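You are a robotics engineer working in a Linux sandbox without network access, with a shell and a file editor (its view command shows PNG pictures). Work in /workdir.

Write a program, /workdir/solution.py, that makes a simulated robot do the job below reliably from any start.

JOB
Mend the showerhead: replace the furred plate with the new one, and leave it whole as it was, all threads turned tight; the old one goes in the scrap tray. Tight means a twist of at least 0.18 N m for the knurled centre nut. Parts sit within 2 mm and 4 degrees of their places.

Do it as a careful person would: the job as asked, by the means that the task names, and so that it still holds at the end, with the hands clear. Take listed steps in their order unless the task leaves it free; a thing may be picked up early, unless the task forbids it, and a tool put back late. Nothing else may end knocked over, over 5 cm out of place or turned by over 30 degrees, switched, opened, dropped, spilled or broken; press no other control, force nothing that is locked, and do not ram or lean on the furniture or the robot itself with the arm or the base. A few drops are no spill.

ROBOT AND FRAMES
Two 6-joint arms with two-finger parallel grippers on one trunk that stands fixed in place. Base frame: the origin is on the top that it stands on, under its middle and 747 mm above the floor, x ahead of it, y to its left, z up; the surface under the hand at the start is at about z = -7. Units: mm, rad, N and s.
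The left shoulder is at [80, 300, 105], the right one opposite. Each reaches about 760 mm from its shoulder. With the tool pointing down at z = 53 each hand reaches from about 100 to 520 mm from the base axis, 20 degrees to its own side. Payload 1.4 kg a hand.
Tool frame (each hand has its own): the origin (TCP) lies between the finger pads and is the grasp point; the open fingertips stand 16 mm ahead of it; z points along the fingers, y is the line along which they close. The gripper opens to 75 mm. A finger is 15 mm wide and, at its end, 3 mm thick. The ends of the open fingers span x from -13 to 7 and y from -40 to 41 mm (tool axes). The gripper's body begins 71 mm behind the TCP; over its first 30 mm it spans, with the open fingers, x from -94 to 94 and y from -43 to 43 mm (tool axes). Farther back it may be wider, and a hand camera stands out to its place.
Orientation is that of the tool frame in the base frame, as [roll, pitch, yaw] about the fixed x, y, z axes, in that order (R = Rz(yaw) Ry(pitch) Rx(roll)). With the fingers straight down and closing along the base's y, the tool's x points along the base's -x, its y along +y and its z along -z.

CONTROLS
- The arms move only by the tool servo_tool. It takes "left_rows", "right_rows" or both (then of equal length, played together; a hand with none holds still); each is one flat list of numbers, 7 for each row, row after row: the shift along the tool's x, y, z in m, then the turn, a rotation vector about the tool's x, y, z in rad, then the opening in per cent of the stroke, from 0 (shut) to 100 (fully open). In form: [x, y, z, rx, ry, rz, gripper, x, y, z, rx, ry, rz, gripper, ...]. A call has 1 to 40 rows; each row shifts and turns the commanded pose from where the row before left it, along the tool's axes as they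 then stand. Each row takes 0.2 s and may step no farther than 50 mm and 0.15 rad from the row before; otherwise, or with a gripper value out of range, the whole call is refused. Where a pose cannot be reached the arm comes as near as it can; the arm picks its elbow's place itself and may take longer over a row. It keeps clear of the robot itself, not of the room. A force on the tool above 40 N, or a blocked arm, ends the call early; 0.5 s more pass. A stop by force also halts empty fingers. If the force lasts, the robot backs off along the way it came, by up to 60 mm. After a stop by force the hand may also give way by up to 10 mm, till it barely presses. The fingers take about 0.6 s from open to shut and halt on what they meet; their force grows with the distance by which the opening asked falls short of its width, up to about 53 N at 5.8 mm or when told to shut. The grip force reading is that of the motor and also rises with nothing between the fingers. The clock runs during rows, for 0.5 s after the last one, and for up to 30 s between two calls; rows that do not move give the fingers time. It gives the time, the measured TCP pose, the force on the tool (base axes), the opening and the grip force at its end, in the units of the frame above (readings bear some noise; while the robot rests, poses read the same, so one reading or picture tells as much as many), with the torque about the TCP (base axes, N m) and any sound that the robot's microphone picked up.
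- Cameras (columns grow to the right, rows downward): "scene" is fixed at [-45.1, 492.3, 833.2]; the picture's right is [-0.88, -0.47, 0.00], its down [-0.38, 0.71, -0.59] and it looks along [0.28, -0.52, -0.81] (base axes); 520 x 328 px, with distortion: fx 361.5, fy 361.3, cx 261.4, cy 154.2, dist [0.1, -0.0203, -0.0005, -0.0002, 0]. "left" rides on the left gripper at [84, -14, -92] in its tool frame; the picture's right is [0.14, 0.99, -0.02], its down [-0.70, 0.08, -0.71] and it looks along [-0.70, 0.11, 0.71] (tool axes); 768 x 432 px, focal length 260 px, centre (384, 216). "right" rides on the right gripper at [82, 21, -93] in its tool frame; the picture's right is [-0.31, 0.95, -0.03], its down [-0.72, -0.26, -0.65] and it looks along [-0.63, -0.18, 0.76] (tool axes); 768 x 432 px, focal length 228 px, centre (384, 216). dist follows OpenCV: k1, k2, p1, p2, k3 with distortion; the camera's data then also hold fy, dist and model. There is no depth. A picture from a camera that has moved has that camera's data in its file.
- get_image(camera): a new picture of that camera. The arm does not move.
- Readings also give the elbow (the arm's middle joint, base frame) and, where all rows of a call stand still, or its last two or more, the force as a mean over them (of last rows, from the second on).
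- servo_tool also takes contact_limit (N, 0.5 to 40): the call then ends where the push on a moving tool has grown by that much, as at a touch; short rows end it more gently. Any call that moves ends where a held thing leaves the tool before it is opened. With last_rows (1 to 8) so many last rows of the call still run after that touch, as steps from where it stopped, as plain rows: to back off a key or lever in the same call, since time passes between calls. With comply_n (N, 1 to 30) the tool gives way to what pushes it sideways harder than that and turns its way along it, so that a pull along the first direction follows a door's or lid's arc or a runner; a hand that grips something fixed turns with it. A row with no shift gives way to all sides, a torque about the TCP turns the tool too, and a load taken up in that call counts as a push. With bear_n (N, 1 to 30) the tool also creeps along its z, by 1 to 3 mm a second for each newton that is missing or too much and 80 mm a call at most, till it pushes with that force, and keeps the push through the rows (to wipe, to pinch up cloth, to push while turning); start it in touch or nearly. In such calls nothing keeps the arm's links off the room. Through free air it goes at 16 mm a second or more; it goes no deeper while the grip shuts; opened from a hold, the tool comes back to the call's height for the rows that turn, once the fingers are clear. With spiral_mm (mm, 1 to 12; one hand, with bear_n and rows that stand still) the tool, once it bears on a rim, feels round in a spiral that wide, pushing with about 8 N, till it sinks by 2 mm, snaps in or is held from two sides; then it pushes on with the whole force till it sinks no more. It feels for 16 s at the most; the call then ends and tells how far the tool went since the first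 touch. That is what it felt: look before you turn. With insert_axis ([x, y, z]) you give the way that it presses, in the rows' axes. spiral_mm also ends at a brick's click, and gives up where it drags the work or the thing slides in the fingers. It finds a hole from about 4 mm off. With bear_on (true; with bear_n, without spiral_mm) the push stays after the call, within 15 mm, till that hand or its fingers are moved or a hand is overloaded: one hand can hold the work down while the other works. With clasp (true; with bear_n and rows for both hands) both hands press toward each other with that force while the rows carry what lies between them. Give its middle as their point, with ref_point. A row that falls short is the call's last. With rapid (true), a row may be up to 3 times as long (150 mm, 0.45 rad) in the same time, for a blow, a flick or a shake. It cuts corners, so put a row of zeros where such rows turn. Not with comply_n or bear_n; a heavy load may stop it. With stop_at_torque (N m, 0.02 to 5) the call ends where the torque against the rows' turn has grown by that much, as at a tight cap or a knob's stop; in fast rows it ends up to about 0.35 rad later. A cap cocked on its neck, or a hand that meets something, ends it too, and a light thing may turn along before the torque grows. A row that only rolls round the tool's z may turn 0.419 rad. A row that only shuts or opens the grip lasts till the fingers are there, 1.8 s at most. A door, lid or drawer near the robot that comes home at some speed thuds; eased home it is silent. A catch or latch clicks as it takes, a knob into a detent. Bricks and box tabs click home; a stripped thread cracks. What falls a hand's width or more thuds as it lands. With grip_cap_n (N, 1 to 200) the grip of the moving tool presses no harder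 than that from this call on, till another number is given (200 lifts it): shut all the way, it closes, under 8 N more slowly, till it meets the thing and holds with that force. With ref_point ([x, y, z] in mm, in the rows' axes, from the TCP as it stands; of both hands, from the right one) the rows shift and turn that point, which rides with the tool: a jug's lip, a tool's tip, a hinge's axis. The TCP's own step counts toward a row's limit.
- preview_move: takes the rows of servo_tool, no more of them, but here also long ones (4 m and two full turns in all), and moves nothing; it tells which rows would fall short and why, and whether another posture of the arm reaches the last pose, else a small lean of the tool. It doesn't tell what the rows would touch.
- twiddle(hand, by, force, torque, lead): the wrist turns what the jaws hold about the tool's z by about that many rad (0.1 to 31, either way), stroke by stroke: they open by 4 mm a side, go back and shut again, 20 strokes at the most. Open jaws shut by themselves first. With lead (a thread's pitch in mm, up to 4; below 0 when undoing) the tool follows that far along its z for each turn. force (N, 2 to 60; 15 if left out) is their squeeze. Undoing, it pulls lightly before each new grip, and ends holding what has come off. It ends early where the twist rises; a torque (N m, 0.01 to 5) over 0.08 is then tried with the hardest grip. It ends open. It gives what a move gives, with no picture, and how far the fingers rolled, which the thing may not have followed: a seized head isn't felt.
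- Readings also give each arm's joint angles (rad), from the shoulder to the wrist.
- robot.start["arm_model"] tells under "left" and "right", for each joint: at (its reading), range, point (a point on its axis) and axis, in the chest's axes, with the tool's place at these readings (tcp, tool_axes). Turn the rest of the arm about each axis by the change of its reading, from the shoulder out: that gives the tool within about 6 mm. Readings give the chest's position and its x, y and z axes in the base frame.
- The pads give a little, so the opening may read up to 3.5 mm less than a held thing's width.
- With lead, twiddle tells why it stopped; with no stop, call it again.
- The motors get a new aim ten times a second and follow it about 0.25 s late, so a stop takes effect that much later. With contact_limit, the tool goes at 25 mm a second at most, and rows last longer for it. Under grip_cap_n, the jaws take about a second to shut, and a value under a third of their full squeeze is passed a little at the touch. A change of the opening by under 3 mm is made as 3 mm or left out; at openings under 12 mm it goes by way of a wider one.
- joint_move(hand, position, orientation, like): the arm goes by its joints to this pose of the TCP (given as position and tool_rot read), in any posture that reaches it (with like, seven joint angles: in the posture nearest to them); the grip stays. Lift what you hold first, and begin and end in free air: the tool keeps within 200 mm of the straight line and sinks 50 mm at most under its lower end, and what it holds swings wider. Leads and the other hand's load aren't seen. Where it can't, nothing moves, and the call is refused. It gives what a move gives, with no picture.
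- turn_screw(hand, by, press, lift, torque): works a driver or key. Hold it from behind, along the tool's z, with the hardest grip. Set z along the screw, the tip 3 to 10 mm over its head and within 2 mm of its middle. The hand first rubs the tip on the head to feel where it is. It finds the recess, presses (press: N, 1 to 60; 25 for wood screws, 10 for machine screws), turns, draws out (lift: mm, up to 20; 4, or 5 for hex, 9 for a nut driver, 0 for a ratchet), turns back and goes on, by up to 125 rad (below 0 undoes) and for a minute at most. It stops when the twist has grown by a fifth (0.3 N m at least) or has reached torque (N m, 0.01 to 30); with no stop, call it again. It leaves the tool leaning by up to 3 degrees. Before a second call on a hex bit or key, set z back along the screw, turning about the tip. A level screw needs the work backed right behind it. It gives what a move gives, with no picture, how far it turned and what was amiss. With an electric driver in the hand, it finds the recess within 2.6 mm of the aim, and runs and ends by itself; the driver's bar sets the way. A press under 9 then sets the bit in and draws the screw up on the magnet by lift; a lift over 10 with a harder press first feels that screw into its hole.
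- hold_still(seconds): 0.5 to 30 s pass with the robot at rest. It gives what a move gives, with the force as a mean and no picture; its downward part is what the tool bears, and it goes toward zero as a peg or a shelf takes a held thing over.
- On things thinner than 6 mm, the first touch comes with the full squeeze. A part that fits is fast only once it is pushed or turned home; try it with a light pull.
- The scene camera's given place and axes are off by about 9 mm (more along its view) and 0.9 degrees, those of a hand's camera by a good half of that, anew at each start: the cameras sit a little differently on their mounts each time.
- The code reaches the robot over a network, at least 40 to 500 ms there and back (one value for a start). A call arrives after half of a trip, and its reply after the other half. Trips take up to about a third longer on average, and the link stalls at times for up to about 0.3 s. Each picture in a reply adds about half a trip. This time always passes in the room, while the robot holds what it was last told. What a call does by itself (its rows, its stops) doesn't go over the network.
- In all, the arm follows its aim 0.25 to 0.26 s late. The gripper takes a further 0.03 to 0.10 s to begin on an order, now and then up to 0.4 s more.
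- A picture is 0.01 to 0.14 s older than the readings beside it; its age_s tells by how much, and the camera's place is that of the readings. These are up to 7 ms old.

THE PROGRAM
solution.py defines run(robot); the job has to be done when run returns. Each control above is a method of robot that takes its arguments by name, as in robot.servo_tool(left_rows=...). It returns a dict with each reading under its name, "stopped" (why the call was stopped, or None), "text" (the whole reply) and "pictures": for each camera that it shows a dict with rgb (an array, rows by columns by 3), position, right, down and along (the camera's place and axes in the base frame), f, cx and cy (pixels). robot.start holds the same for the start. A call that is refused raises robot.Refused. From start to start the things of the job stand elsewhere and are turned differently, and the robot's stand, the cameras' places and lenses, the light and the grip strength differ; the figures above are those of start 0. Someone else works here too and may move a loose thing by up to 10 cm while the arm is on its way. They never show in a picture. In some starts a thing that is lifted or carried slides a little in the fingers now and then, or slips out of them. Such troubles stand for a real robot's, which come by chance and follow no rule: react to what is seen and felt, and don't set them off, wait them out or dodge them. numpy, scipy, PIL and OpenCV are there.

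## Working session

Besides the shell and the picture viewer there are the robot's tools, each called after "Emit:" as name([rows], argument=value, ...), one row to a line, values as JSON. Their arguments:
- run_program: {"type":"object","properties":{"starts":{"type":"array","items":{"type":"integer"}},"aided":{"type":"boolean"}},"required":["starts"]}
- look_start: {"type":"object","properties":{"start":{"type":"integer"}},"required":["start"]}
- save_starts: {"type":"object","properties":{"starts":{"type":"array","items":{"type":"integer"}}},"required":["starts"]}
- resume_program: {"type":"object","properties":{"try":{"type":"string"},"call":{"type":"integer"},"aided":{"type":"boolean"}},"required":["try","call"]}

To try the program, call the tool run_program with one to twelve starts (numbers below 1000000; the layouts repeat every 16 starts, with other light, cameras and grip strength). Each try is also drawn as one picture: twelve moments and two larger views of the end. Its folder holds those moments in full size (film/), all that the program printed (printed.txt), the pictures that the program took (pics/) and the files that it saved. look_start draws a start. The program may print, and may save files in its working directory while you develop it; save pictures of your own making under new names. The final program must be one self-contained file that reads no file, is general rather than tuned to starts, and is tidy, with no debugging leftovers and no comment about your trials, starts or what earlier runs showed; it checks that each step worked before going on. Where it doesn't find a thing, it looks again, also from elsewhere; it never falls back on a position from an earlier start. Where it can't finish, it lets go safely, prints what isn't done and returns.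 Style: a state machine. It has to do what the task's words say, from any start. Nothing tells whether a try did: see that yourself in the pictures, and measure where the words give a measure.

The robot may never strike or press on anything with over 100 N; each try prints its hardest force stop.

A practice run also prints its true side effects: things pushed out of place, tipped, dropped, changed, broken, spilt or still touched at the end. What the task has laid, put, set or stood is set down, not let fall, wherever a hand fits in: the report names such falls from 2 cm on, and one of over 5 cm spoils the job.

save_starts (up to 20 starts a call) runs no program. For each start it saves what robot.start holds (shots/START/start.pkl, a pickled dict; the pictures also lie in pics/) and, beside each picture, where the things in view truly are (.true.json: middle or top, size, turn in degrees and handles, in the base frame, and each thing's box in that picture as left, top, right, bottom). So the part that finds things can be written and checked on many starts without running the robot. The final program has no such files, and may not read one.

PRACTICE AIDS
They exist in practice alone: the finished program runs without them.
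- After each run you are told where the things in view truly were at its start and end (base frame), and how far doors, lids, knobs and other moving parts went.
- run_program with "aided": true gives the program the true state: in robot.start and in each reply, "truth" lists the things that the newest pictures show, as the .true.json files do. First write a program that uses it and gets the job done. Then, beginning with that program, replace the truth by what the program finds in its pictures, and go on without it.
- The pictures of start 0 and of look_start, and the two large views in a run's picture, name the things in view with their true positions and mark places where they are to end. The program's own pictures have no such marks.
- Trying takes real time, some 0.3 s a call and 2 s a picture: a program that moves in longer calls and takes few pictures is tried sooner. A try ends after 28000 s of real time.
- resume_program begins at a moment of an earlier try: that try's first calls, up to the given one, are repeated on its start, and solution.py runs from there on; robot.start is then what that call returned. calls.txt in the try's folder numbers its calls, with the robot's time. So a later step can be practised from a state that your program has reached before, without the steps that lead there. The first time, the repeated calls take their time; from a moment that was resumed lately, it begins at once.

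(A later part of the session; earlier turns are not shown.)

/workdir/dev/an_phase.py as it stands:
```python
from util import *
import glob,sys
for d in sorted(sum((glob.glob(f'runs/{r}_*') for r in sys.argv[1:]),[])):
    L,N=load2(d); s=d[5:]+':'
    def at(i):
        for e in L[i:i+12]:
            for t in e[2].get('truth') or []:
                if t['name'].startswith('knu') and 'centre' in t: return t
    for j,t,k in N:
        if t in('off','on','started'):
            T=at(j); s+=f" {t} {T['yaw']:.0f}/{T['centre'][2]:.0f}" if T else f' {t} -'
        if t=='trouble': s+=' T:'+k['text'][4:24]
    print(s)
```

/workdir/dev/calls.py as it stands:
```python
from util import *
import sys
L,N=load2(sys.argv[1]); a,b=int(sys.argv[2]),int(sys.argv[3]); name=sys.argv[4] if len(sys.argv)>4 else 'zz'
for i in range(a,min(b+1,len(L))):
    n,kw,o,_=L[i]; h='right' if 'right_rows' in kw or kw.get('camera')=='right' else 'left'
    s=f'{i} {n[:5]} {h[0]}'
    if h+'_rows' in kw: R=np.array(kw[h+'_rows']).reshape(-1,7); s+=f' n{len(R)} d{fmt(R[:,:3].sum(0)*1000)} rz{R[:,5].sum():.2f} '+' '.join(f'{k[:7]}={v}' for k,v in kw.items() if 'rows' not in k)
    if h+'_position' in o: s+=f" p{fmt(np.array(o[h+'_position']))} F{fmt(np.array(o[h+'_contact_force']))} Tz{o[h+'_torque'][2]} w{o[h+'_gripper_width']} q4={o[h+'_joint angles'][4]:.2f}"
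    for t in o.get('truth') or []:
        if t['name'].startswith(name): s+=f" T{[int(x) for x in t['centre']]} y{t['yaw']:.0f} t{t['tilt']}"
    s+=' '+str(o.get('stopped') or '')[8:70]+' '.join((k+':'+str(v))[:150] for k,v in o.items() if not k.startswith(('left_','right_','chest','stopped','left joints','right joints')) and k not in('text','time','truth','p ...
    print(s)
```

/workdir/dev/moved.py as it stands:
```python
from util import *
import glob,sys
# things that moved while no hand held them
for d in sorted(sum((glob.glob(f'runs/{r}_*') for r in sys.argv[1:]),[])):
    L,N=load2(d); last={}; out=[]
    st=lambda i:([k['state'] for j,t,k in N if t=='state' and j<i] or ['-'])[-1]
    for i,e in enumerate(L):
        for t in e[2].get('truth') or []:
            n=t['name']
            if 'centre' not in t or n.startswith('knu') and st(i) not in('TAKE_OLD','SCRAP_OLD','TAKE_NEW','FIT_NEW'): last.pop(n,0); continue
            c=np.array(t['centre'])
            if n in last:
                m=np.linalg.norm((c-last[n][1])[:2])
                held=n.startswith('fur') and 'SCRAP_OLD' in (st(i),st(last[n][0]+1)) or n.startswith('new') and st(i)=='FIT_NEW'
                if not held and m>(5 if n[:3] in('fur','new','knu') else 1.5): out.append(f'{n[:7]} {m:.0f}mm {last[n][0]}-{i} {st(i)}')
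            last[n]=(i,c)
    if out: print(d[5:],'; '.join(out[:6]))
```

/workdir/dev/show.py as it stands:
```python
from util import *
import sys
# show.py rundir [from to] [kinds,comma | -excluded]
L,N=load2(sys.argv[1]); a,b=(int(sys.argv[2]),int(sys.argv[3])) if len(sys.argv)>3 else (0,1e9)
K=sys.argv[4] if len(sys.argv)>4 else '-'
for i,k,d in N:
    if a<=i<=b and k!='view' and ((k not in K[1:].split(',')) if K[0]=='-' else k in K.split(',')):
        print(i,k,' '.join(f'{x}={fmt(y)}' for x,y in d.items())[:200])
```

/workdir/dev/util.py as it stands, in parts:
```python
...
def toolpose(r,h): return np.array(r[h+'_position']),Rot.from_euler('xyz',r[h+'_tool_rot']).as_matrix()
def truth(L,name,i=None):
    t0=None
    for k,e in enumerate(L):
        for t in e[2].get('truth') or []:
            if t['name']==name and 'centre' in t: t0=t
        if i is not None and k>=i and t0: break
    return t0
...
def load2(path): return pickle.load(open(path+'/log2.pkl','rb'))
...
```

Emit:
run_program(starts=[128,134,137,139,143,2,112,113], aided=true)

```text
start 128: the program ran to its end; ended at 857 s after 514 calls; force stops 0; side effects: none; picture: runs/025_start128/film.png
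truly, at the start (base frame, mm): new plate middle [214.0, 308.0, 3.0], turned -82.0 degrees; knurled centre nut middle [253.0, 119.0, 77.0], turned -91.0 degrees; furred plate middle [253.0, 119.0, 58.0], turned -83.0 degrees; scrap tray top [239.0, -238.0, -3.0], turned -117.0 degrees; scrap tray middle [239.0, -238.0, 5.0], turned -117.0 degrees; polishing cloth middle [657.0, -396.0, 3.0], turned -89.0 degrees; leaflet middle [548.0, 10.0, 136.0], turned -92.0 degrees; cream cleaner middle [496.0, 650.0, 95.0], turned -58.0 degrees
truly, at the end (base frame, mm): new plate middle [254.0, 119.0, 58.0], turned -81.0 degrees; knurled centre nut middle [253.0, 119.0, 76.0], turned -37.0 degrees; furred plate middle [229.0, -235.0, 7.0], turned 132.0 degrees; scrap tray top [239.0, -238.0, -3.0], turned -117.0 degrees; scrap tray middle [239.0, -238.0, 5.0], turned -117.0 degrees
Trouble while laying the furred plate in the tray: the furred plate slipped out of the fingers.
The showerhead is mended.

start 134: the program ran to its end; ended at 798 s after 485 calls; force stops 0; side effects: none; picture: runs/025_start134/film.png
truly, at the start (base frame, mm): new plate middle [299.0, 199.0, 2.0], turned 103.0 degrees; knurled centre nut middle [238.0, 51.0, 83.0], turned -53.0 degrees; furred plate middle [238.0, 51.0, 61.0], turned -87.0 degrees; scrap tray top [226.0, -292.0, -5.0], turned -98.0 degrees; leaflet middle [505.0, -125.0, 122.0], turned -90.0 degrees; scrap tray middle [226.0, -292.0, 3.0], turned -98.0 degrees; polishing cloth middle [606.0, -496.0, 1.0], turned -93.0 degrees; cream cleaner middle [549.0, 577.0, 87.0], turned -102.0 degrees
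truly, at the end (base frame, mm): new plate middle [237.0, 51.0, 61.0], turned 151.0 degrees; knurled centre nut middle [238.0, 51.0, 80.0], turned -35.0 degrees; furred plate middle [219.0, -295.0, 5.0], turned 53.0 degrees; scrap tray top [226.0, -292.0, -5.0], turned -98.0 degrees; scrap tray middle [226.0, -292.0, 3.0], turned -98.0 degrees; leaflet middle [505.0, -125.0, 122.0], turned -90.0 degrees; polishing cloth middle [606.0, -496.0, 1.0], turned -93.0 degrees
truly, parts that move: cream cleaner flip lid turns from 0 (shut) to 150 (open) degrees: -0 at the start, -0 to -0 on the way, -0 at the end
The showerhead is mended.

start 137: the program ran to its end; ended at 935 s after 498 calls; force stops 0; side effects: none; picture: runs/025_start137/film.png
truly, at the start (base frame, mm): new plate middle [165.0, -6.0, 2.0], turned 7.0 degrees; knurled centre nut middle [299.0, 79.0, 83.0], turned -107.0 degrees; furred plate middle [299.0, 79.0, 62.0], turned -75.0 degrees; scrap tray top [340.0, -311.0, -4.0], turned -75.0 degrees; scrap tray middle [340.0, -311.0, 4.0], turned -75.0 degrees; leaflet middle [561.0, 42.0, 120.0], turned -69.0 degrees; cream cleaner middle [479.0, 594.0, 89.0], turned -41.0 degrees; polishing cloth middle [771.0, -382.0, 2.0], turned -81.0 degrees
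truly, at the end (base frame, mm): new plate middle [298.0, 80.0, 62.0], turned 115.0 degrees; knurled centre nut middle [299.0, 79.0, 82.0], turned -50.0 degrees; furred plate middle [333.0, -314.0, 6.0], turned 105.0 degrees; scrap tray top [340.0, -311.0, -4.0], turned -75.0 degrees; scrap tray middle [340.0, -311.0, 4.0], turned -75.0 degrees; cream cleaner middle [479.0, 594.0, 89.0], turned -41.0 degrees
truly, parts that move: cream cleaner flip lid turns from 0 (shut) to 150 (open) degrees: -0 at the start, -0 to -0 on the way, -0 at the end
Trouble while taking the nut: the nut is not where it was.
The showerhead is mended.

start 139: the program ran to its end; ended at 760 s after 460 calls; force stops 0; side effects: none; picture: runs/025_start139/film.png
truly, at the start (base frame, mm): new plate middle [250.0, 211.0, 2.0], turned -3.0 degrees; knurled centre nut middle [371.0, 72.0, 73.0], turned 90.0 degrees; furred plate middle [371.0, 72.0, 55.0], turned -100.0 degrees; scrap tray middle [264.0, -253.0, 6.0], turned -126.0 degrees; leaflet middle [580.0, -28.0, 130.0], turned -104.0 degrees; polishing cloth middle [614.0, -533.0, 3.0], turned -106.0 degrees
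truly, at the end (base frame, mm): new plate middle [371.0, 73.0, 55.0], turned 68.0 degrees; knurled centre nut middle [371.0, 72.0, 72.0], turned -33.0 degrees; furred plate middle [267.0, -266.0, 6.0], turned 91.0 degrees; scrap tray middle [264.0, -253.0, 6.0], turned -126.0 degrees; polishing cloth middle [614.0, -533.0, 3.0], turned -106.0 degrees
The showerhead is mended.

start 143: the program ran to its end; ended at 724 s after 444 calls; force stops 0; side effects: none; picture: runs/025_start143/film.png
truly, at the start (base frame, mm): new plate middle [199.0, 216.0, 8.0], turned 71.0 degrees; knurled centre nut middle [351.0, 128.0, 78.0], turned -89.0 degrees; furred plate middle [351.0, 128.0, 61.0], turned -89.0 degrees; scrap tray top [375.0, -232.0, 3.0], turned -116.0 degrees; scrap tray middle [375.0, -232.0, 12.0], turned -116.0 degrees; leaflet middle [604.0, 102.0, 128.0], turned -79.0 degrees; polishing cloth middle [704.0, -419.0, 9.0], turned -95.0 degrees
truly, at the end (base frame, mm): new plate middle [350.0, 129.0, 61.0], turned 117.0 degrees; knurled centre nut middle [351.0, 128.0, 78.0], turned -2.0 degrees; furred plate middle [369.0, -242.0, 12.0], turned 101.0 degrees; scrap tray top [375.0, -232.0, 3.0], turned -116.0 degrees; scrap tray middle [375.0, -232.0, 12.0], turned -116.0 degrees
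The showerhead is mended.

start 2: the program ran to its end; ended at 826 s after 520 calls; force stops 0; side effects: none; picture: runs/025_start2/film.png
truly, at the start (base frame, mm): new plate middle [307.0, 363.0, 2.0], turned -75.0 degrees; knurled centre nut middle [260.0, 147.0, 72.0], turned 144.0 degrees; furred plate middle [260.0, 147.0, 55.0], turned -89.0 degrees; scrap tray top [259.0, -210.0, -3.0], turned -70.0 degrees; scrap tray middle [259.0, -210.0, 5.0], turned -70.0 degrees; polishing cloth middle [606.0, -404.0, 3.0], turned -95.0 degrees; leaflet middle [497.0, -10.0, 118.0], turned -103.0 degrees; cream cleaner middle [633.0, 585.0, 88.0], turned -86.0 degrees
truly, at the end (base frame, mm): new plate middle [260.0, 147.0, 55.0], turned -51.0 degrees; knurled centre nut middle [260.0, 147.0, 72.0], turned -5.0 degrees; furred plate middle [257.0, -219.0, 6.0], turned 94.0 degrees; scrap tray top [259.0, -210.0, -3.0], turned -70.0 degrees; scrap tray middle [259.0, -210.0, 5.0], turned -70.0 degrees; polishing cloth middle [606.0, -404.0, 3.0], turned -95.0 degrees; cream cleaner flip lid middle [633.0, 585.0, 188.0], turned to -0.0 degrees (shut 0.0, open 150.0)
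truly, parts that move: cream cleaner flip lid turns from 0 (shut) to 150 (open) degrees: -0 at the start, -0 to -0 on the way, -0 at the end
The showerhead is mended.

start 112: the program ran to its end; ended at 984 s after 487 calls; force stops 0; side effects: none; picture: runs/025_start112/film.png
truly, at the start (base frame, mm): new plate middle [214.0, 308.0, 3.0], turned -82.0 degrees; knurled centre nut middle [253.0, 119.0, 77.0], turned -91.0 degrees; furred plate middle [253.0, 119.0, 58.0], turned -83.0 degrees; scrap tray top [239.0, -238.0, -3.0], turned -117.0 degrees; scrap tray middle [239.0, -238.0, 5.0], turned -117.0 degrees; polishing cloth middle [657.0, -396.0, 3.0], turned -89.0 degrees; leaflet middle [548.0, 10.0, 136.0], turned -92.0 degrees; cream cleaner middle [496.0, 650.0, 95.0], turned -58.0 degrees; cream cleaner flip lid middle [496.0, 650.0, 202.0], turned to -0.0 degrees (shut 0.0, open 150.0)
truly, at the end (base frame, mm): new plate middle [254.0, 119.0, 58.0], turned -31.0 degrees; knurled centre nut middle [253.0, 119.0, 76.0], turned -43.0 degrees; furred plate middle [242.0, -255.0, 7.0], turned 98.0 degrees; scrap tray top [239.0, -239.0, -3.0], turned -117.0 degrees; scrap tray middle [239.0, -239.0, 5.0], turned -117.0 degrees; cream cleaner flip lid middle [496.0, 650.0, 202.0], turned to -0.0 degrees (shut 0.0, open 150.0); cream cleaner middle [496.0, 650.0, 95.0], turned -58.0 degrees
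truly, parts that move: cream cleaner flip lid turns from 0 (shut) to 150 (open) degrees: -0 at the start, -0 to -0 on the way, -0 at the end
Trouble while taking the new plate: the new plate does not lie as it was last seen.
The showerhead is mended.

start 113: the program ran to its end; ended at 706 s after 455 calls; force stops 0; side effects: none; picture: runs/025_start113/film.png
truly, at the start (base frame, mm): new plate middle [252.0, 413.0, 8.0], turned 167.0 degrees; knurled centre nut middle [290.0, 218.0, 83.0], turned -159.0 degrees; furred plate middle [290.0, 218.0, 64.0], turned -76.0 degrees; scrap tray top [393.0, -83.0, 2.0], turned -96.0 degrees; scrap tray middle [393.0, -83.0, 11.0], turned -96.0 degrees; cream cleaner middle [496.0, 795.0, 96.0], turned -105.0 degrees; cream cleaner flip lid middle [495.0, 795.0, 198.0], turned to -0.0 degrees (shut 0.0, open 150.0); polishing cloth middle [759.0, -240.0, 8.0], turned -82.0 degrees
truly, at the end (base frame, mm): new plate middle [290.0, 219.0, 64.0], turned -167.0 degrees; knurled centre nut middle [290.0, 218.0, 82.0], turned -50.0 degrees; furred plate middle [397.0, -94.0, 12.0], turned 111.0 degrees; scrap tray top [393.0, -83.0, 2.0], turned -96.0 degrees; scrap tray middle [393.0, -83.0, 11.0], turned -96.0 degrees
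truly, parts that move: cream cleaner flip lid turns from 0 (shut) to 150 (open) degrees: -0 at the start, -0 to -0 on the way, -0 at the end
The showerhead is mended.
```

```bash
cd /workdir && rm -rf dev/parts_v2 && cp -r dev/parts dev/parts_v2 && python dev/summ.py 025 | cut -c1-330; python dev/moved.py 025; python dev/an_phase.py 025
```

```text
2: s 0.944/0.922 tab -5/0.946 tab -10 wn 30.77 hub (25.2 23.8 25.2) lay (2 4 2) in[-0.91 -0.28 -0.44] on[-0.9 -1.4 -0.0] on[-8.9 3.8 0.1] on[-5.2 2.5 -0.0] on[-2.8 0.9 -0.0] sta[-1.0 8.7 4.4] sta[1.1 0.7 2.3] tq(0.11 0.07 0.19 0.23 0.37 0.26 0.42) nh 30.0>29.4 room(120 90)
    slide 365 {nut [-1.0 0.5 9.1] [0.00 0.00 -1.00] 1} {nut [5.4 -0.6 0.2] [0.00 0.00 -1.00] 1}
    slide 369 {nut [5.4 -0.6 0.2] [0.00 0.00 -1.00] 1} {nut [8.0 -1.2 -2.8] [0.00 0.00 -1.00] 1}
    slide 373 {nut [8.0 -1.2 -2.8] [0.00 0.00 -1.00] 1} {nut [5.7 -1.3 -0.6] [0.00 0.00 -1.00] 1}
    slide 382 {nut [5.6 -0.8 -0.7] [0.00 0.00 -1.00] 1} {nut [3.9 -0.0 1.9] [0.00 0.00 -1.00] 1}
    slide 397 {nut [4.2 -0.5 1.2] [0.00 0.00 -1.00] 1} {nut [1.7 0.3 4.3] [0.00 0.00 -1.00] 1}
112: s 0.989/0.986 tab -7/0.993 tab -9 wn 32.33 hub (25.7 26 25) lay (-1 3 0) in[0.1 -1.7 -0.0] on[0.95 -0.38 -0.01] sta[0.76 -0.81 0.30] tq(0.1 0.2 0.36 0.41) nh 30.2>29.4 room(120 95)
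    TROUBLE 304 the new plate does not lie as it was last seen
113: s 1.011/1.014 tab -3/1.014 tab -4 wn 33.02 hub (27.1 27.1 27.1) lay (1 5 1) in[-0.21 0.73 -0.65] on[-3.9 -0.3 -0.0] on[1.1 -1.1 -0.0] sta[-0.14 0.14 -0.38] tq(0.08 0.05 0.09 0.23 0.26 0.39 0.41) nh 30.3>28.3 room(120 118)
    slide 343 {nut [0.2 0.3 2.2] [0.00 0.01 -1.00] 1} {nut [-2.5 0.7 5.1] [0.00 0.01 -1.00] 1}
128: s 0.989/0.987 tab -6/0.994 tab -8 wn 32.36 hub (25.6 25.9 25.9 25.3) lay (-1 3 1) in[0.7 -1.2 -0.9] on[1.1 0.4 0.0] sta[0.53 -0.94 0.16] tq(0.12 0.27 0.29 0.37 0.49) nh 30.6>28.9 room(120 97)
    TROUBLE 270 the furred plate slipped out of the fingers
134: s 1.067/1.052 tab -5/1.073 tab -9 wn 34.99 hub (27.4 28.4 28.3) lay (-1 3 -3) in[-0.15 -0.31 -0.57] on[0.6 -1.1 0.0] sta[0.6 -0.4 -1.4] tq(0.13 0.01 0.12 0.31 0.27 0.36 0.49) nh 32.0>29.4 room(120 79)
137: s 1.078/1.060 tab -5/1.082 tab -10 wn 35.26 hub (27.8 28.4 28.8) lay (-3 0 -1) in[-0.1 -1.6 -0.1] on[-1.4 0.8 0.0] sta[1.4 -1.3 -1.0] tq(0.11 0.21 0.18 0.34 0.26 0.32 0.46) nh 30.6>29.4 room(158 80)
    TROUBLE 333 the nut is not where it was
139: s 0.944/0.940 tab -5/0.955 tab -8 wn 31.07 hub (25.2 24.5 24.1) lay (-0 2 1) in[0.93 -0.48 -0.00] on[0.94 -0.88 -0.01] sta[0.67 -0.81 0.06] tq(0.14 0.34 0.36 0.36 0.41) nh 29.9>28.4 room(122 121)
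143: s 0.944/0.922 tab 6/0.952 tab 0 wn 30.94 hub (25.5 25.5 24) lay (-4 -1 -3) in[0.72 -0.43 -0.59] on[1.7 -1.3 -0.0] sta[0.65 0.01 -0.64] tq(0.19 0.2 0.26 0.26 0.38 0.42) nh 29.3>28.8 room(122 120)
025_start112 new pla 8mm 301-302 TAKE_NEW; new pla 76mm 302-303 TAKE_NEW
025_start128 new pla 6mm 340-341 TAKE_NEW
025_start112: off -13/93 T:new plate does not l on -12/85 started -170/84
025_start113: off -13/95 on -13/93 on -13/89 started -172/88
025_start128: off -23/91 T:furred plate slipped on -9/85 started -168/84
025_start134: off 103/97 on 104/89 started -56/88
025_start137: off 168/97 T:nut is not where it  on 137/92 started -23/90
025_start139: off -153/86 on -155/79 started 48/78
025_start143: off 32/96 on 33/84 started -127/83
025_start2: off -102/86 on -100/81 started 111/80 on -90/83 on -90/83 on -90/82 started 111/78
```

View /workdir/runs/025_start128/film.png

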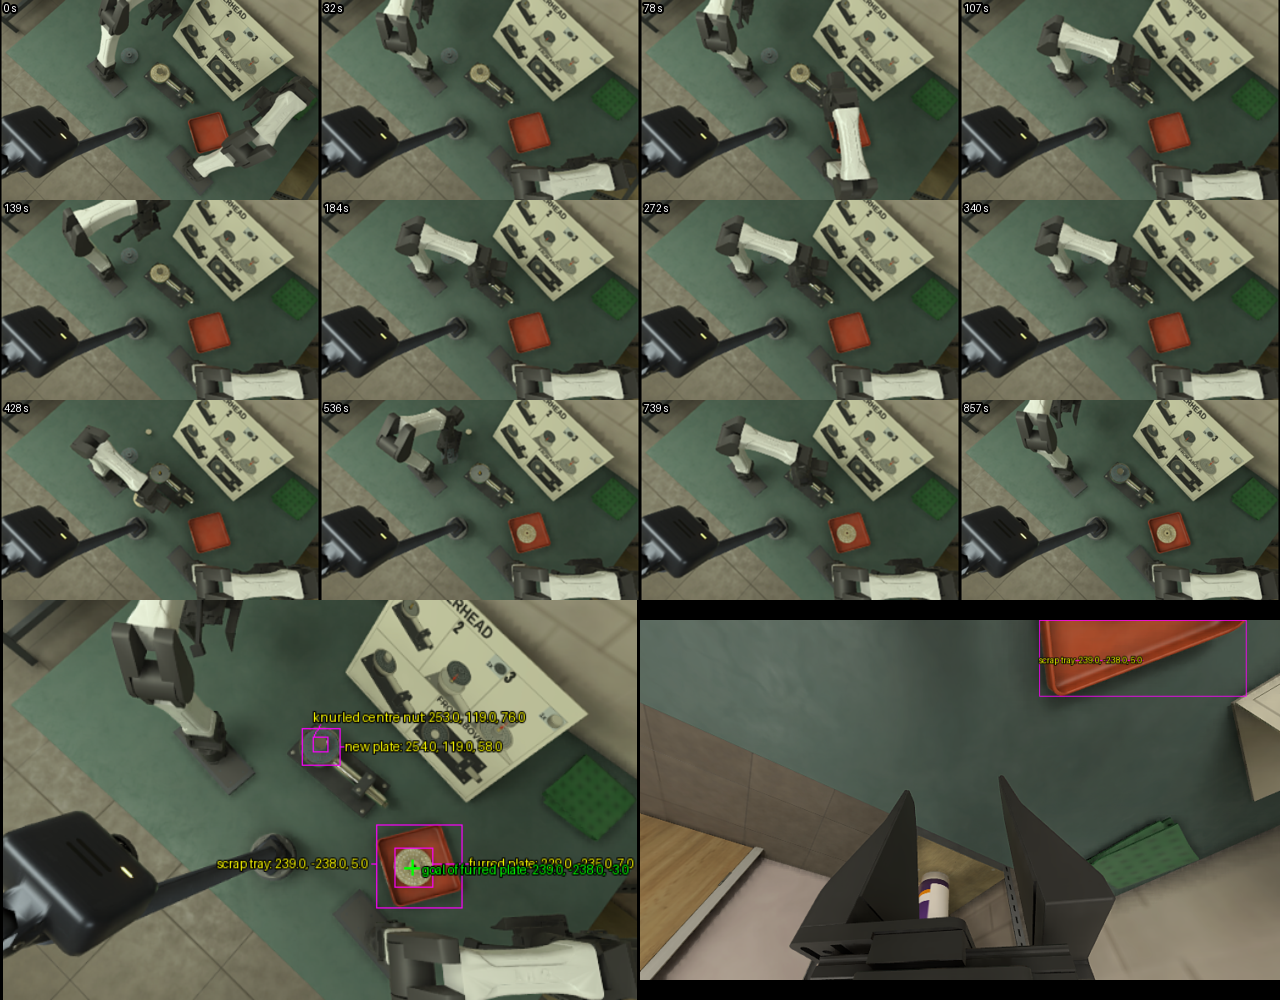

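```bash
cd /workdir && python dev/show.py runs/025_start2 318 440 load,on,started,state,grip,see,nutheight | cut -c1-130; python dev/calls.py runs/025_start2 350 366 knu | cut -c1-190; python dev/show.py runs/025_start113 300 365 load,on,started,state,grip,see | cut -c1-130;  python dev/show.py runs/025_start113 0 300 nutheight,off; python dev/show.py runs/025_start2 0 300 nutheight,off
```

```text
320 see name=nut seen={nut [467.0 316.2 5.6] [0.00 0.00 1.00] 0.948} near=[467.5 315.0 7.3]
325 see name=nut seen={nut [466.6 316.0 5.0] [0.00 0.00 1.00] 0.977} near=[467.0 316.2 5.6]
332 see name=nut seen={nut [465.7 315.1 5.1] [0.00 0.00 1.00] 0.858} near=[466.6 316.0 5.0]
339 grip name=nut width=31 force=22
339 state state=START_NUT
341 load load={nut [-1.1 0.0 9.0] [0.00 0.00 -1.00] 1} q=0.723
344 load load={nut [-0.6 0.3 9.4] [0.00 0.00 -1.00] 1} q=0.734
348 load load={nut [-1.0 0.8 8.9] [0.00 0.00 -1.00] 1} q=0.751
357 load load={nut [-1.0 0.5 9.1] [0.00 0.00 -1.00] 1} q=0.707
357 on err=[-0.9 -1.4 -0.0] stretch=1.02
358 started err=[-1.0 8.7 4.4]
365 load load={nut [5.4 -0.6 0.2] [0.00 0.00 -1.00] 1} q=0.455
369 load load={nut [8.0 -1.2 -2.8] [0.00 0.00 -1.00] 1} q=0.475
373 load load={nut [5.7 -1.3 -0.6] [0.00 0.00 -1.00] 1} q=0.572
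380 load load={nut [5.6 -0.8 -0.7] [0.00 0.00 -1.00] 1} q=0.665
380 on err=[-8.9 3.8 0.1] stretch=1.14
382 load load={nut [3.9 -0.0 1.9] [0.00 0.00 -1.00] 1} q=0.671
386 load load={nut [3.5 -0.3 1.4] [0.00 0.00 -1.00] 1} q=0.648
389 load load={nut [3.5 -0.4 1.9] [0.00 0.00 -1.00] 1} q=0.636
395 load load={nut [4.2 -0.5 1.2] [0.00 0.00 -1.00] 1} q=0.665
395 on err=[-5.2 2.5 -0.0] stretch=1.1
397 load load={nut [1.7 0.3 4.3] [0.00 0.00 -1.00] 1} q=0.658
401 load load={nut [2.6 0.2 4.1] [0.00 0.00 -1.00] 1} q=0.576
405 load load={nut [2.9 0.4 4.4] [0.00 0.00 -1.00] 1} q=0.613
412 load load={nut [2.7 0.7 4.2] [0.00 0.00 -1.00] 1} q=0.622
412 on err=[-2.8 0.9 -0.0] stretch=1.07
413 started err=[1.1 0.7 2.3]
419 state state=TIGHTEN
423 grip name=nut width=31 force=22
429 grip name=nut width=31 force=22
434 grip name=nut width=30.2 force=22
439 grip name=nut width=31 force=22
350 servo l n1 d[0.51 -0.49 0.16] rz-0.00  p[258.9 145.1 95.4] F[-3.2 2.1 -1.8] Tz0.04 w31.0 q4=1.20 T[259, 146, 83] y-100 t0 
351 servo l n1 d[-0.0 -0.5 -1.7] rz0.00  p[258.4 144.5 95.7] F[-1.1 0.5 -1.8] Tz-0.01 w31.0 q4=1.20 T[259, 146, 83] y-100 t0 
352 servo l n1 d[-0.4 -0.3 4.0] rz0.00  p[260.7 143.9 95.0] F[0.3 -0.5 1.2] Tz-0.01 w31.0 q4=1.19 T[261, 145, 83] y-100 t1 
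353 servo l n1 d[0.3 0.9 4.0] rz0.00  p[260.7 144.1 93.8] F[0.0 -0.5 2.7] Tz0.03 w31.0 q4=1.18 T[261, 145, 81] y-101 t1 
354 servo l n1 d[0.4 0.9 4.0] rz-0.00  p[260.4 143.4 93.6] F[0.8 1.2 5.7] Tz-0.01 w31.0 q4=1.18 T[261, 145, 81] y-101 t1 
355 servo l n1 d[0.0 1.0 4.0] rz-0.01  p[260.4 143.4 93.3] F[-1.5 1.9 7.6] Tz-0.06 w31.0 q4=1.18 T[261, 145, 81] y-100 t1 
356 servo l n1 d[-0.1 -0.0 -5.0] rz0.00  p[260.2 143.3 93.5] F[-1.2 2.7 3.4] Tz-0.03 w31.0 q4=1.19 T[261, 145, 81] y-100 t1 
357 get_i l T[261, 145, 81] y-100 t1 
358 servo l n20 d[-8.3 -2.5 -2.2] rz2.81 bear_n=4 p[262.2 151.4 91.8] F[2.3 -2.6 5.5] Tz0.09 w30.2 q4=1.22 T[259, 157, 80] y111 t16 
359 servo l n1 d[0.2 -0.1 -4.0] rz0.00  p[262.3 151.4 91.9] F[0.8 1.1 3.6] Tz0.06 w30.2 q4=1.23 T[259, 157, 80] y111 t16 
360 servo l n1 d[0.2 -0.1 -4.0] rz0.00  p[262.2 151.4 92.1] F[-0.4 2.1 -0.3] Tz0.08 w30.2 q4=1.23 T[259, 157, 80] y111 t16 
361 servo l n1 d[0.2 -0.1 -4.0] rz0.00  p[261.7 145.2 94.6] F[-1.0 3.6 -3.3] Tz0.01 w30.2 q4=1.23 T[258, 150, 82] y110 t17 
362 servo l n1 d[0.1 -0.1 -4.0] rz0.00  p[262.0 143.9 96.6] F[-0.1 0.5 -1.8] Tz0.0 w30.2 q4=1.23 T[259, 148, 84] y110 t17 
363 servo l n1 d[0.1 -0.1 -4.0] rz0.00  p[262.6 143.6 101.0] F[-0.9 1.1 -3.0] Tz0.0 w30.2 q4=1.25 T[259, 148, 88] y110 t17 
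364 servo l n30 d[3.8 -0.4 -13.5] rz-2.80  p[258.9 143.8 117.9] F[1.7 -0.7 0.1] Tz-0.02 w30.2 q4=1.28 T[259, 145, 107] y-91 t18 
365 get_i l T[259, 145, 107] y-91 t18 
366 servo l n2 d[-8.2 2.1 22.8] rz-0.01  p[262.3 150.9 96.9] F[1.4 -1.8 1.2] Tz0.02 w30.2 q4=1.20 T[263, 152, 87] y-90 t18 
303 load load={new plate [0.1 0.6 19.8] [0.01 -0.00 -1.00] 1} q=0.806
307 state state=TAKE_NUT
311 see name=nut seen={nut [415.3 407.7 12.7] [0.00 0.00 1.00] 0.93} near=[415.4 405.2 13.5]
317 see name=nut seen={nut [414.9 406.3 12.3] [0.00 0.00 1.00] 0.952} near=[415.3 407.7 12.7]
321 see name=nut seen={nut [415.0 406.0 12.6] [0.00 0.00 1.00] 0.883} near=[414.9 406.3 12.3]
324 grip name=nut width=32.7 force=22
324 state state=START_NUT
326 load load={nut [0.2 0.4 2.1] [0.00 0.01 -1.00] 1} q=0.738
330 load load={nut [0.1 0.1 2.1] [0.00 0.01 -1.00] 1} q=0.765
334 load load={nut [0.3 0.2 1.8] [0.00 0.01 -1.00] 1} q=0.751
341 load load={nut [0.2 0.3 2.2] [0.00 0.01 -1.00] 1} q=0.73
341 on err=[-3.9 -0.3 -0.0] stretch=1.04
343 load load={nut [-2.5 0.7 5.1] [0.00 0.01 -1.00] 1} q=0.74
347 load load={nut [-2.6 0.4 4.7] [0.00 0.01 -1.00] 1} q=0.741
351 load load={nut [-2.1 0.7 5.1] [0.00 0.01 -1.00] 1} q=0.759
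359 load load={nut [-2.9 0.9 6.1] [0.00 0.01 -1.00] 1} q=0.712
359 on err=[1.1 -1.1 -0.0] stretch=0.965
360 started err=[-0.14 0.14 -0.38]
64 nutheight height=29.5 ratio=1 q=0.859
64 nutheight height=30.3 ratio=0.999 q=0.793
64 nutheight height=29.8 ratio=1.01 q=0.861
110 nutheight height=31.5 ratio=0.997 q=0.694
135 nutheight height=32.9 ratio=0.999 q=0.674
163 nutheight height=34.7 ratio=0.995 q=0.71
175 off height=35.3
64 nutheight height=29.6 ratio=1 q=0.907
64 nutheight height=30 ratio=0.999 q=0.889
64 nutheight height=29.8 ratio=0.998 q=0.888
107 nutheight height=31.1 ratio=1 q=0.668
127 nutheight height=32.7 ratio=1 q=0.68
152 nutheight height=34.4 ratio=1 q=0.702
187 nutheight height=36 ratio=1 q=0.707
190 off height=36
```

```bash
cd /workdir && python dev/calls.py runs/025_start113 334 341 knu | cut -c1-190; python dev/calls.py runs/025_start113 351 366 knu | cut -c1-190; echo; python dev/calls.py runs/025_start2 405 424 knu | cut -c1-190; python dev/calls.py runs/025_start113 160 175 knu | cut -c1-190
```

```text
334 get_i l T[289, 220, 97] y-13 t1 
335 servo l n1 d[-0.2 -0.8 3.7] rz0.00  p[289.2 218.7 103.2] F[-2.3 -0.3 -0.5] Tz-0.03 w32.7 q4=1.26 T[291, 220, 94] y-13 t1 
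336 servo l n1 d[0.38 0.38 0.99] rz0.00  p[289.9 218.3 102.3] F[0.50 -0.20 -0.60] Tz-0.01 w32.7 q4=1.25 T[292, 220, 93] y-13 t1 
337 servo l n1 d[0.4 1.2 0.1] rz0.00  p[289.2 218.2 101.4] F[-2.1 -0.1 -0.3] Tz0.0 w32.7 q4=1.25 T[291, 220, 93] y-13 t1 
338 servo l n1 d[-0.2 0.1 4.0] rz0.00  p[289.6 218.4 101.3] F[1.1 -0.8 2.9] Tz0.0 w32.7 q4=1.25 T[291, 220, 93] y-13 t1 
339 servo l n1 d[-0.0 0.2 4.0] rz0.00  p[289.6 218.4 101.1] F[3.0 0.2 7.4] Tz0.03 w32.7 q4=1.25 T[291, 220, 93] y-13 t1 
340 servo l n1 d[0.2 0.1 -5.0] rz0.00  p[289.4 218.4 101.3] F[-1.4 0.2 1.0] Tz0.02 w32.7 q4=1.25 T[291, 220, 93] y-13 t1 
341 get_i l T[291, 220, 93] y-13 t1 
351 get_i l T[290, 217, 99] y-13 t1 
352 servo l n1 d[-0.2 0.2 2.9] rz0.00  p[286.5 216.0 106.6] F[0.90 -0.70 -0.40] Tz0.04 w32.7 q4=1.28 T[288, 217, 98] y-13 t1 
353 servo l n1 d[-0.2 -1.1 1.1] rz0.00  p[287.7 215.4 105.5] F[0.20 -0.60 1.00] Tz0.06 w32.7 q4=1.27 T[289, 217, 97] y-13 t1 
354 servo l n1 d[-0.2 -0.1 4.0] rz0.00  p[288.2 215.4 102.0] F[0.10 -0.80 0.60] Tz0.02 w32.7 q4=1.25 T[290, 216, 93] y-13 t1 
355 servo l n1 d[-0.1 0.1 4.0] rz0.00  p[288.8 216.7 97.8] F[0.0 -1.5 1.1] Tz0.0 w32.7 q4=1.24 T[290, 218, 89] y-13 t0 
356 servo l n1 d[0.8 0.1 4.0] rz0.00  p[288.6 215.9 97.8] F[2.5 0.9 6.0] Tz-0.01 w32.7 q4=1.23 T[290, 218, 89] y-13 t0 
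357 servo l n1 d[0.3 0.2 4.0] rz-0.00  p[288.9 216.2 97.6] F[0.5 1.5 7.9] Tz-0.02 w32.7 q4=1.23 T[290, 218, 89] y-13 t0 
358 servo l n1 d[0.2 0.1 -5.0] rz0.00  p[288.7 216.5 97.9] F[-3.8 0.5 3.7] Tz0.03 w32.7 q4=1.24 T[290, 218, 89] y-13 t0 
359 get_i l T[290, 218, 89] y-13 t0 
360 servo l n20 d[-6.0 -1.0 1.8] rz2.80 bear_n=4 p[291.2 217.2 94.3] F[1.1 -0.7 7.1] Tz0.05 w32.7 q4=1.24 T[290, 218, 88] y-172 t0 
361 servo l n1 d[-0.0 -0.2 -4.0] rz0.00  p[291.0 217.4 94.4] F[-1.6 0.3 1.9] Tz0.07 w32.7 q4=1.24 T[290, 218, 88] y-172 t0 
362 servo l n1 d[-0.0 -0.2 -4.0] rz0.00  p[290.6 217.5 94.5] F[-2.0 2.6 -2.6] Tz0.05 w32.7 q4=1.24 T[290, 218, 88] y-172 t0 
363 servo l n1 d[-0.0 -0.2 -4.0] rz0.00  p[290.2 217.9 94.7] F[-3.1 3.4 -6.8] Tz0.04 w32.7 q4=1.25 T[290, 218, 88] y-172 t0 
364 servo l n1 d[-0.0 -0.2 -4.0] rz0.00  p[290.1 217.9 94.9] F[-4.3 4.0 -9.0] Tz0.08 w32.7 q4=1.25 T[290, 218, 88] y-172 t0 
365 servo l n1 d[0.0 0.3 5.0] rz0.00  p[290.4 217.7 94.7] F[-1.7 3.0 -4.9] Tz0.08 w32.7 q4=1.25 T[290, 218, 88] y-172 t0 
366 servo l n1 d[0.00 0.00 0.00] rz0.00  p[289.8 216.7 95.9] F[1.0 0.1 -1.4] Tz0.0 w55.4 q4=1.25 T[290, 218, 88] y-172 t0 

405 get_i l T[262, 148, 85] y-90 t13 
406 servo l n1 d[-0.5 -0.3 2.9] rz-0.00  p[261.5 146.9 92.7] F[-0.30 -0.30 -0.40] Tz-0.04 w30.2 q4=1.19 T[262, 148, 82] y-90 t13 
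407 servo l n1 d[-1.3 -0.2 0.4] rz-0.00  p[261.9 147.3 92.6] F[-1.6 0.4 0.1] Tz0.02 w30.2 q4=1.19 T[262, 148, 82] y-90 t13 
408 servo l n1 d[-0.69 -0.27 0.33] rz-0.00  p[262.4 147.3 92.7] F[-0.2 -1.0 2.1] Tz0.03 w30.2 q4=1.19 T[262, 148, 82] y-90 t13 
409 servo l n1 d[-0.2 0.0 4.0] rz0.00  p[262.4 147.2 92.6] F[1.0 -1.0 3.8] Tz0.07 w30.2 q4=1.19 T[262, 148, 82] y-90 t13 
410 servo l n1 d[-0.2 0.1 4.0] rz0.00  p[262.3 147.4 92.4] F[1.8 -1.1 8.8] Tz0.02 w30.2 q4=1.18 T[262, 148, 82] y-90 t13 
411 servo l n1 d[-0.1 -0.0 -5.0] rz0.00  p[262.2 147.3 92.6] F[-1.7 0.1 2.7] Tz0.03 w30.2 q4=1.18 T[262, 148, 82] y-90 t13 
412 get_i l T[262, 148, 82] y-90 t13 
413 servo l n20 d[-8.3 -2.5 -2.2] rz2.81 bear_n=4 p[264.3 143.4 89.7] F[-1.3 -0.6 5.6] Tz0.03 w30.2 q4=1.18 T[260, 147, 78] y111 t0 
414 servo l n1 d[0.0 -0.0 -4.0] rz0.00  p[264.2 143.4 89.8] F[-1.1 2.1 2.3] Tz0.07 w30.2 q4=1.18 T[260, 147, 78] y111 t0 
415 servo l n1 d[0.0 -0.0 -4.0] rz0.00  p[264.1 143.5 90.0] F[-2.3 2.3 -0.7] Tz0.05 w30.2 q4=1.18 T[260, 147, 78] y111 t0 
416 servo l n1 d[0.0 -0.0 -4.0] rz0.00  p[263.8 144.2 90.3] F[-3.0 2.3 -4.4] Tz0.09 w30.2 q4=1.19 T[260, 147, 78] y111 t0 
417 servo l n1 d[0.0 -0.0 -4.0] rz0.00  p[263.5 144.1 90.4] F[-2.3 3.8 -7.7] Tz0.0 w30.2 q4=1.19 T[260, 147, 78] y111 t0 
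418 servo l n1 d[-0.0 0.1 5.0] rz0.00  p[264.1 143.8 90.2] F[-2.9 1.4 -3.1] Tz0.04 w30.2 q4=1.19 T[260, 147, 78] y111 t0 
419 servo l n1 d[0.00 0.00 0.00] rz0.00  p[266.2 143.8 91.7] F[0.60 -0.70 -0.70] Tz0.05 w56.5 q4=1.19 T[260, 147, 78] y111 t0 
420 servo l n1 d[0.00 0.00 0.00] rz0.00  p[266.3 143.8 91.7] F[0.00 0.20 -0.40] Tz0.04 w56.5 q4=1.19 T[260, 147, 78] y111 t0 
421 servo l n20 d[8.6 1.4 2.3] rz-2.81  p[265.3 146.6 91.7] F[1.5 -2.2 1.0] Tz0.01 w56.5 q4=1.18 T[260, 147, 78] y111 t0 
422 servo l n1 d[3.6 4.9 6.5] rz-0.01  p[259.3 148.0 85.1] F[4.3 -2.2 1.3] Tz-0.04 w56.5 q4=1.15 T[260, 147, 78] y111 t0 
423 servo l n2 d[0.00 0.00 0.00] rz0.00 grip_ca=22.0 p[260.7 147.8 85.1] F[1.5 -0.6 1.3] Tz0.01 w31.0 q4=1.14 T[260, 147, 78] y111 t0 
424 servo l n20 d[-8.3 -2.6 -1.6] rz2.81 stop_at=0.18 p[262.7 141.7 86.8] F[-0.6 1.2 -0.3] Tz0.07 w31.0 q4=1.16 T[260, 147, 77] y-48 t0 
160 servo l n1 d[-0.3 0.7 1.3] rz-0.00  p[291.0 217.1 93.8] F[-1.0 1.1 0.7] Tz0.0 w56.1 q4=1.22 T[290, 218, 88] y27 t0 
161 servo l n2 d[0.00 0.00 0.00] rz0.00 grip_ca=22.0 p[291.6 217.0 93.6] F[-0.50 -0.70 0.10] Tz-0.01 w33.3 q4=1.22 T[290, 218, 88] y27 t0 
162 servo l n20 d[6.1 0.3 -2.3] rz-2.80  p[289.9 218.0 96.2] F[4.2 0.9 3.8] Tz-0.08 w33.3 q4=1.22 T[290, 218, 88] y-173 t0 
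163 get_i l T[290, 218, 88] y-173 t0 
164 servo l n1 d[0.2 0.1 -4.0] rz0.00  p[289.7 218.2 96.3] F[1.5 -0.6 0.9] Tz-0.05 w33.3 q4=1.23 T[290, 218, 88] y-173 t0 
165 servo l n1 d[0.2 0.1 -4.0] rz0.00  p[288.9 218.1 96.4] F[-1.0 -0.3 -2.9] Tz-0.02 w33.3 q4=1.23 T[290, 218, 88] y-173 t0 
166 servo l n1 d[0.2 0.1 -4.0] rz0.00  p[288.2 217.8 96.8] F[-3.9 -0.8 -8.9] Tz-0.03 w33.3 q4=1.23 T[290, 218, 88] y-172 t0 
167 servo l n1 d[-0.3 -0.1 5.0] rz0.00  p[288.8 217.7 96.7] F[-1.9 -0.3 -4.7] Tz-0.08 w33.3 q4=1.23 T[290, 218, 88] y-172 t0 
168 servo l n1 d[0.00 0.00 0.00] rz0.00  p[288.9 218.0 99.4] F[-1.2 -0.3 -2.4] Tz-0.08 w56.1 q4=1.24 T[290, 218, 88] y-172 t0 
169 servo l n20 d[-6.0 -1.2 1.8] rz2.79  p[293.3 216.2 99.5] F[4.4 -1.5 1.3] Tz0.08 w56.1 q4=1.24 T[290, 218, 88] y-172 t0 
170 servo l n1 d[0.6 -1.9 5.3] rz0.01  p[290.8 217.3 94.1] F[2.3 -1.6 1.3] Tz0.03 w56.1 q4=1.23 T[290, 218, 88] y-172 t0 
171 servo l n2 d[0.00 0.00 0.00] rz0.00 grip_ca=22.0 p[291.0 216.9 93.6] F[1.1 -0.1 -0.4] Tz-0.01 w32.7 q4=1.22 T[290, 218, 88] y-173 t0 
172 servo l n20 d[6.1 0.1 -2.3] rz-2.80  p[289.5 217.3 97.1] F[2.3 -0.8 0.7] Tz-0.07 w32.7 q4=1.23 T[291, 218, 89] y-14 t0 
173 servo l n1 d[0.2 0.1 -4.0] rz0.00  p[288.5 217.3 97.4] F[0.50 0.30 -0.30] Tz-0.09 w32.7 q4=1.24 T[290, 218, 89] y-14 t0 
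174 servo l n1 d[0.2 0.1 -4.0] rz0.00  p[287.9 217.8 99.7] F[1.0 -0.8 -2.4] Tz-0.04 w32.7 q4=1.25 T[290, 218, 91] y-13 t1 
175 servo l n1 d[0.2 0.1 -4.0] rz0.00  p[286.2 218.1 103.4] F[-0.6 0.0 -1.8] Tz0.02 w32.7 q4=1.27 T[288, 219, 95] y-13 t1 
```

```bash
cd /workdir && cat > dev/an_top.py <<'E'
from util import *
import glob,sys
for d in sorted(sum((glob.glob(f'runs/{r}_*') for r in sys.argv[1:]),[])):
    L,N=load2(d); P=truth(L,'furred plate'); K=truth(L,'knurled centre nut')
    W=[x['width'] for i,t,x in N if t=='grip' and x['name']=='nut']
    if not W: continue
    s=(np.mean(W[:12])+1.05)/33.6; o=f"{d[5:]} s{s:.3f} nut{K['size']} pl{P['size']}"
    h=lambda T:(T['centre'][2]+8*s-(P['centre'][2]-4*s))/s
    for j,t,k in N:
        if t in('on','started'):
            T=truth(L,'knurled centre nut',j); o+=f" {t[:2]} {h(T):.1f}({np.hypot(*(np.array(T['centre'])-K['centre'])[:2]):.0f})"
    o+=f" end {h(truth(L,'knurled centre nut',9999)):.1f}"
    print(o)
E
sed -i 's/^def truth(L,name,i=None):/def truth(L,name,i=0):/' dev/util.py; python dev/an_top.py 013 014 015 017 019 025
```

```text
013_start0 s0.987 nut[33.0, 33.0, 16.0] pl[89.0, 89.0, 20.0] on 39.4(0) st 38.3(0) end 30.2
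013_start12 s1.063 nut[36.0, 36.0, 17.0] pl[96.0, 96.0, 21.0] end -45.4
013_start4 s1.032 nut[35.0, 35.0, 16.0] pl[93.0, 93.0, 20.0] on 38.2(0) st 38.2(0) end 30.4
014_start1 s1.006 nut[34.0, 34.0, 16.0] pl[91.0, 91.0, 20.0] on 40.8(2) st 35.9(0) end 29.9
014_start2 s0.939 nut[32.0, 32.0, 15.0] pl[85.0, 85.0, 19.0] on 39.7(2) st 39.7(4) on 39.7(2) st 39.7(4) on 39.7(1) st 36.5(0) end 30.1
014_start3 s0.993 nut[34.0, 34.0, 16.0] pl[89.0, 89.0, 20.0] on 36.2(0) st 35.2(0) end 29.1
014_start5 s0.943 nut[32.0, 32.0, 15.0] pl[85.0, 85.0, 19.0] on 38.5(0) st 37.4(0) end 30.0
014_start6 s1.070 nut[36.0, 36.0, 17.0] pl[96.0, 96.0, 21.0] on 38.2(0) st 37.2(0) end 29.8
014_start7 s1.043 nut[35.0, 35.0, 17.0] pl[94.0, 94.0, 21.0] on 36.9(0) st 36.0(0) end 30.2
014_start9 s1.074 nut[36.0, 36.0, 17.0] pl[97.0, 97.0, 21.0] end -36.4
015_start10 s1.010 nut[34.0, 34.0, 16.0] pl[90.0, 90.0, 20.0] on 37.7(0) st 36.7(0) end 29.8
015_start11 s0.958 nut[32.0, 32.0, 15.0] pl[85.0, 85.0, 19.0] on 37.1(0) st 36.0(0) end 29.7
015_start12 s1.072 nut[36.0, 36.0, 17.0] pl[96.0, 96.0, 21.0] on 39.1(0) st 38.1(0) end 29.7
015_start13 s0.990 nut[33.0, 33.0, 16.0] pl[88.0, 88.0, 20.0] on 37.3(0) st 36.2(0) end 30.2
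015_start14 s1.002 nut[34.0, 34.0, 16.0] pl[89.0, 89.0, 20.0] on 36.9(0) st 36.9(0) end 30.0
015_start15 s0.949 nut[32.0, 32.0, 15.0] pl[85.0, 85.0, 19.0] on 39.4(2) st 35.2(0) end 29.9
015_start25 s1.086 nut[36.0, 36.0, 17.0] pl[97.0, 97.0, 21.0] on 39.6(3) st 37.8(0) end 30.4
015_start41 s1.084 nut[36.0, 36.0, 17.0] pl[97.0, 97.0, 21.0] on 37.8(0) st 37.8(0) end 30.5
015_start8 s0.931 nut[31.0, 31.0, 15.0] pl[84.0, 84.0, 18.0] on 36.7(0) st 35.6(0) end 30.3
015_start9 s1.083 nut[36.0, 36.0, 17.0] pl[97.0, 97.0, 21.0] on 40.6(3) st 37.8(0) end 30.5
017_start112 s0.993 nut[33.0, 33.0, 16.0] pl[89.0, 89.0, 20.0] on 39.2(0) st 38.2(0) end 30.1
017_start113 s1.013 nut[34.0, 34.0, 16.0] pl[91.0, 91.0, 20.0] on 36.7(0) st 35.7(0) end 29.8
019_start128 s0.993 nut[33.0, 33.0, 16.0] pl[89.0, 89.0, 20.0] on 39.2(0) st 38.2(0) end 30.1
019_start134 s1.073 nut[36.0, 36.0, 17.0] pl[96.0, 96.0, 21.0] on 38.1(0) st 37.2(0) end 29.7
019_start137 s1.085 nut[36.0, 36.0, 17.0] pl[97.0, 97.0, 21.0] end -36.9
019_start139 s0.956 nut[32.0, 32.0, 15.0] pl[85.0, 85.0, 19.0] on 37.1(0) st 36.0(0) end 29.8
019_start143 s0.952 nut[32.0, 32.0, 15.0] pl[85.0, 85.0, 19.0] on 36.2(0) st 35.1(0) end 29.9
019_start2 s0.946 nut[32.0, 32.0, 15.0] pl[85.0, 85.0, 19.0] on 36.3(0) st 36.3(0) end 30.0
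025_start112 s0.993 nut[33.0, 33.0, 16.0] pl[89.0, 89.0, 20.0] on 39.2(0) st 38.2(0) end 30.1
025_start113 s1.014 nut[34.0, 34.0, 16.0] pl[91.0, 91.0, 20.0] on 40.6(2) on 36.7(0) st 35.7(0) end 29.7
025_start128 s0.993 nut[33.0, 33.0, 16.0] pl[89.0, 89.0, 20.0] on 39.2(0) st 38.2(0) end 30.1
025_start134 s1.073 nut[36.0, 36.0, 17.0] pl[96.0, 96.0, 21.0] on 38.1(0) st 37.2(0) end 29.7
025_start137 s1.083 nut[36.0, 36.0, 17.0] pl[97.0, 97.0, 21.0] on 39.7(2) st 37.9(0) end 30.5
025_start139 s0.955 nut[32.0, 32.0, 15.0] pl[85.0, 85.0, 19.0] on 37.1(0) st 36.1(0) end 29.8
025_start143 s0.952 nut[32.0, 32.0, 15.0] pl[85.0, 85.0, 19.0] on 36.2(0) st 35.1(0) end 29.9
025_start2 s0.946 nut[32.0, 32.0, 15.0] pl[85.0, 85.0, 19.0] on 39.5(2) st 38.4(10) on 41.6(7) on 41.6(4) on 40.5(2) st 36.3(0) end 30.0
```

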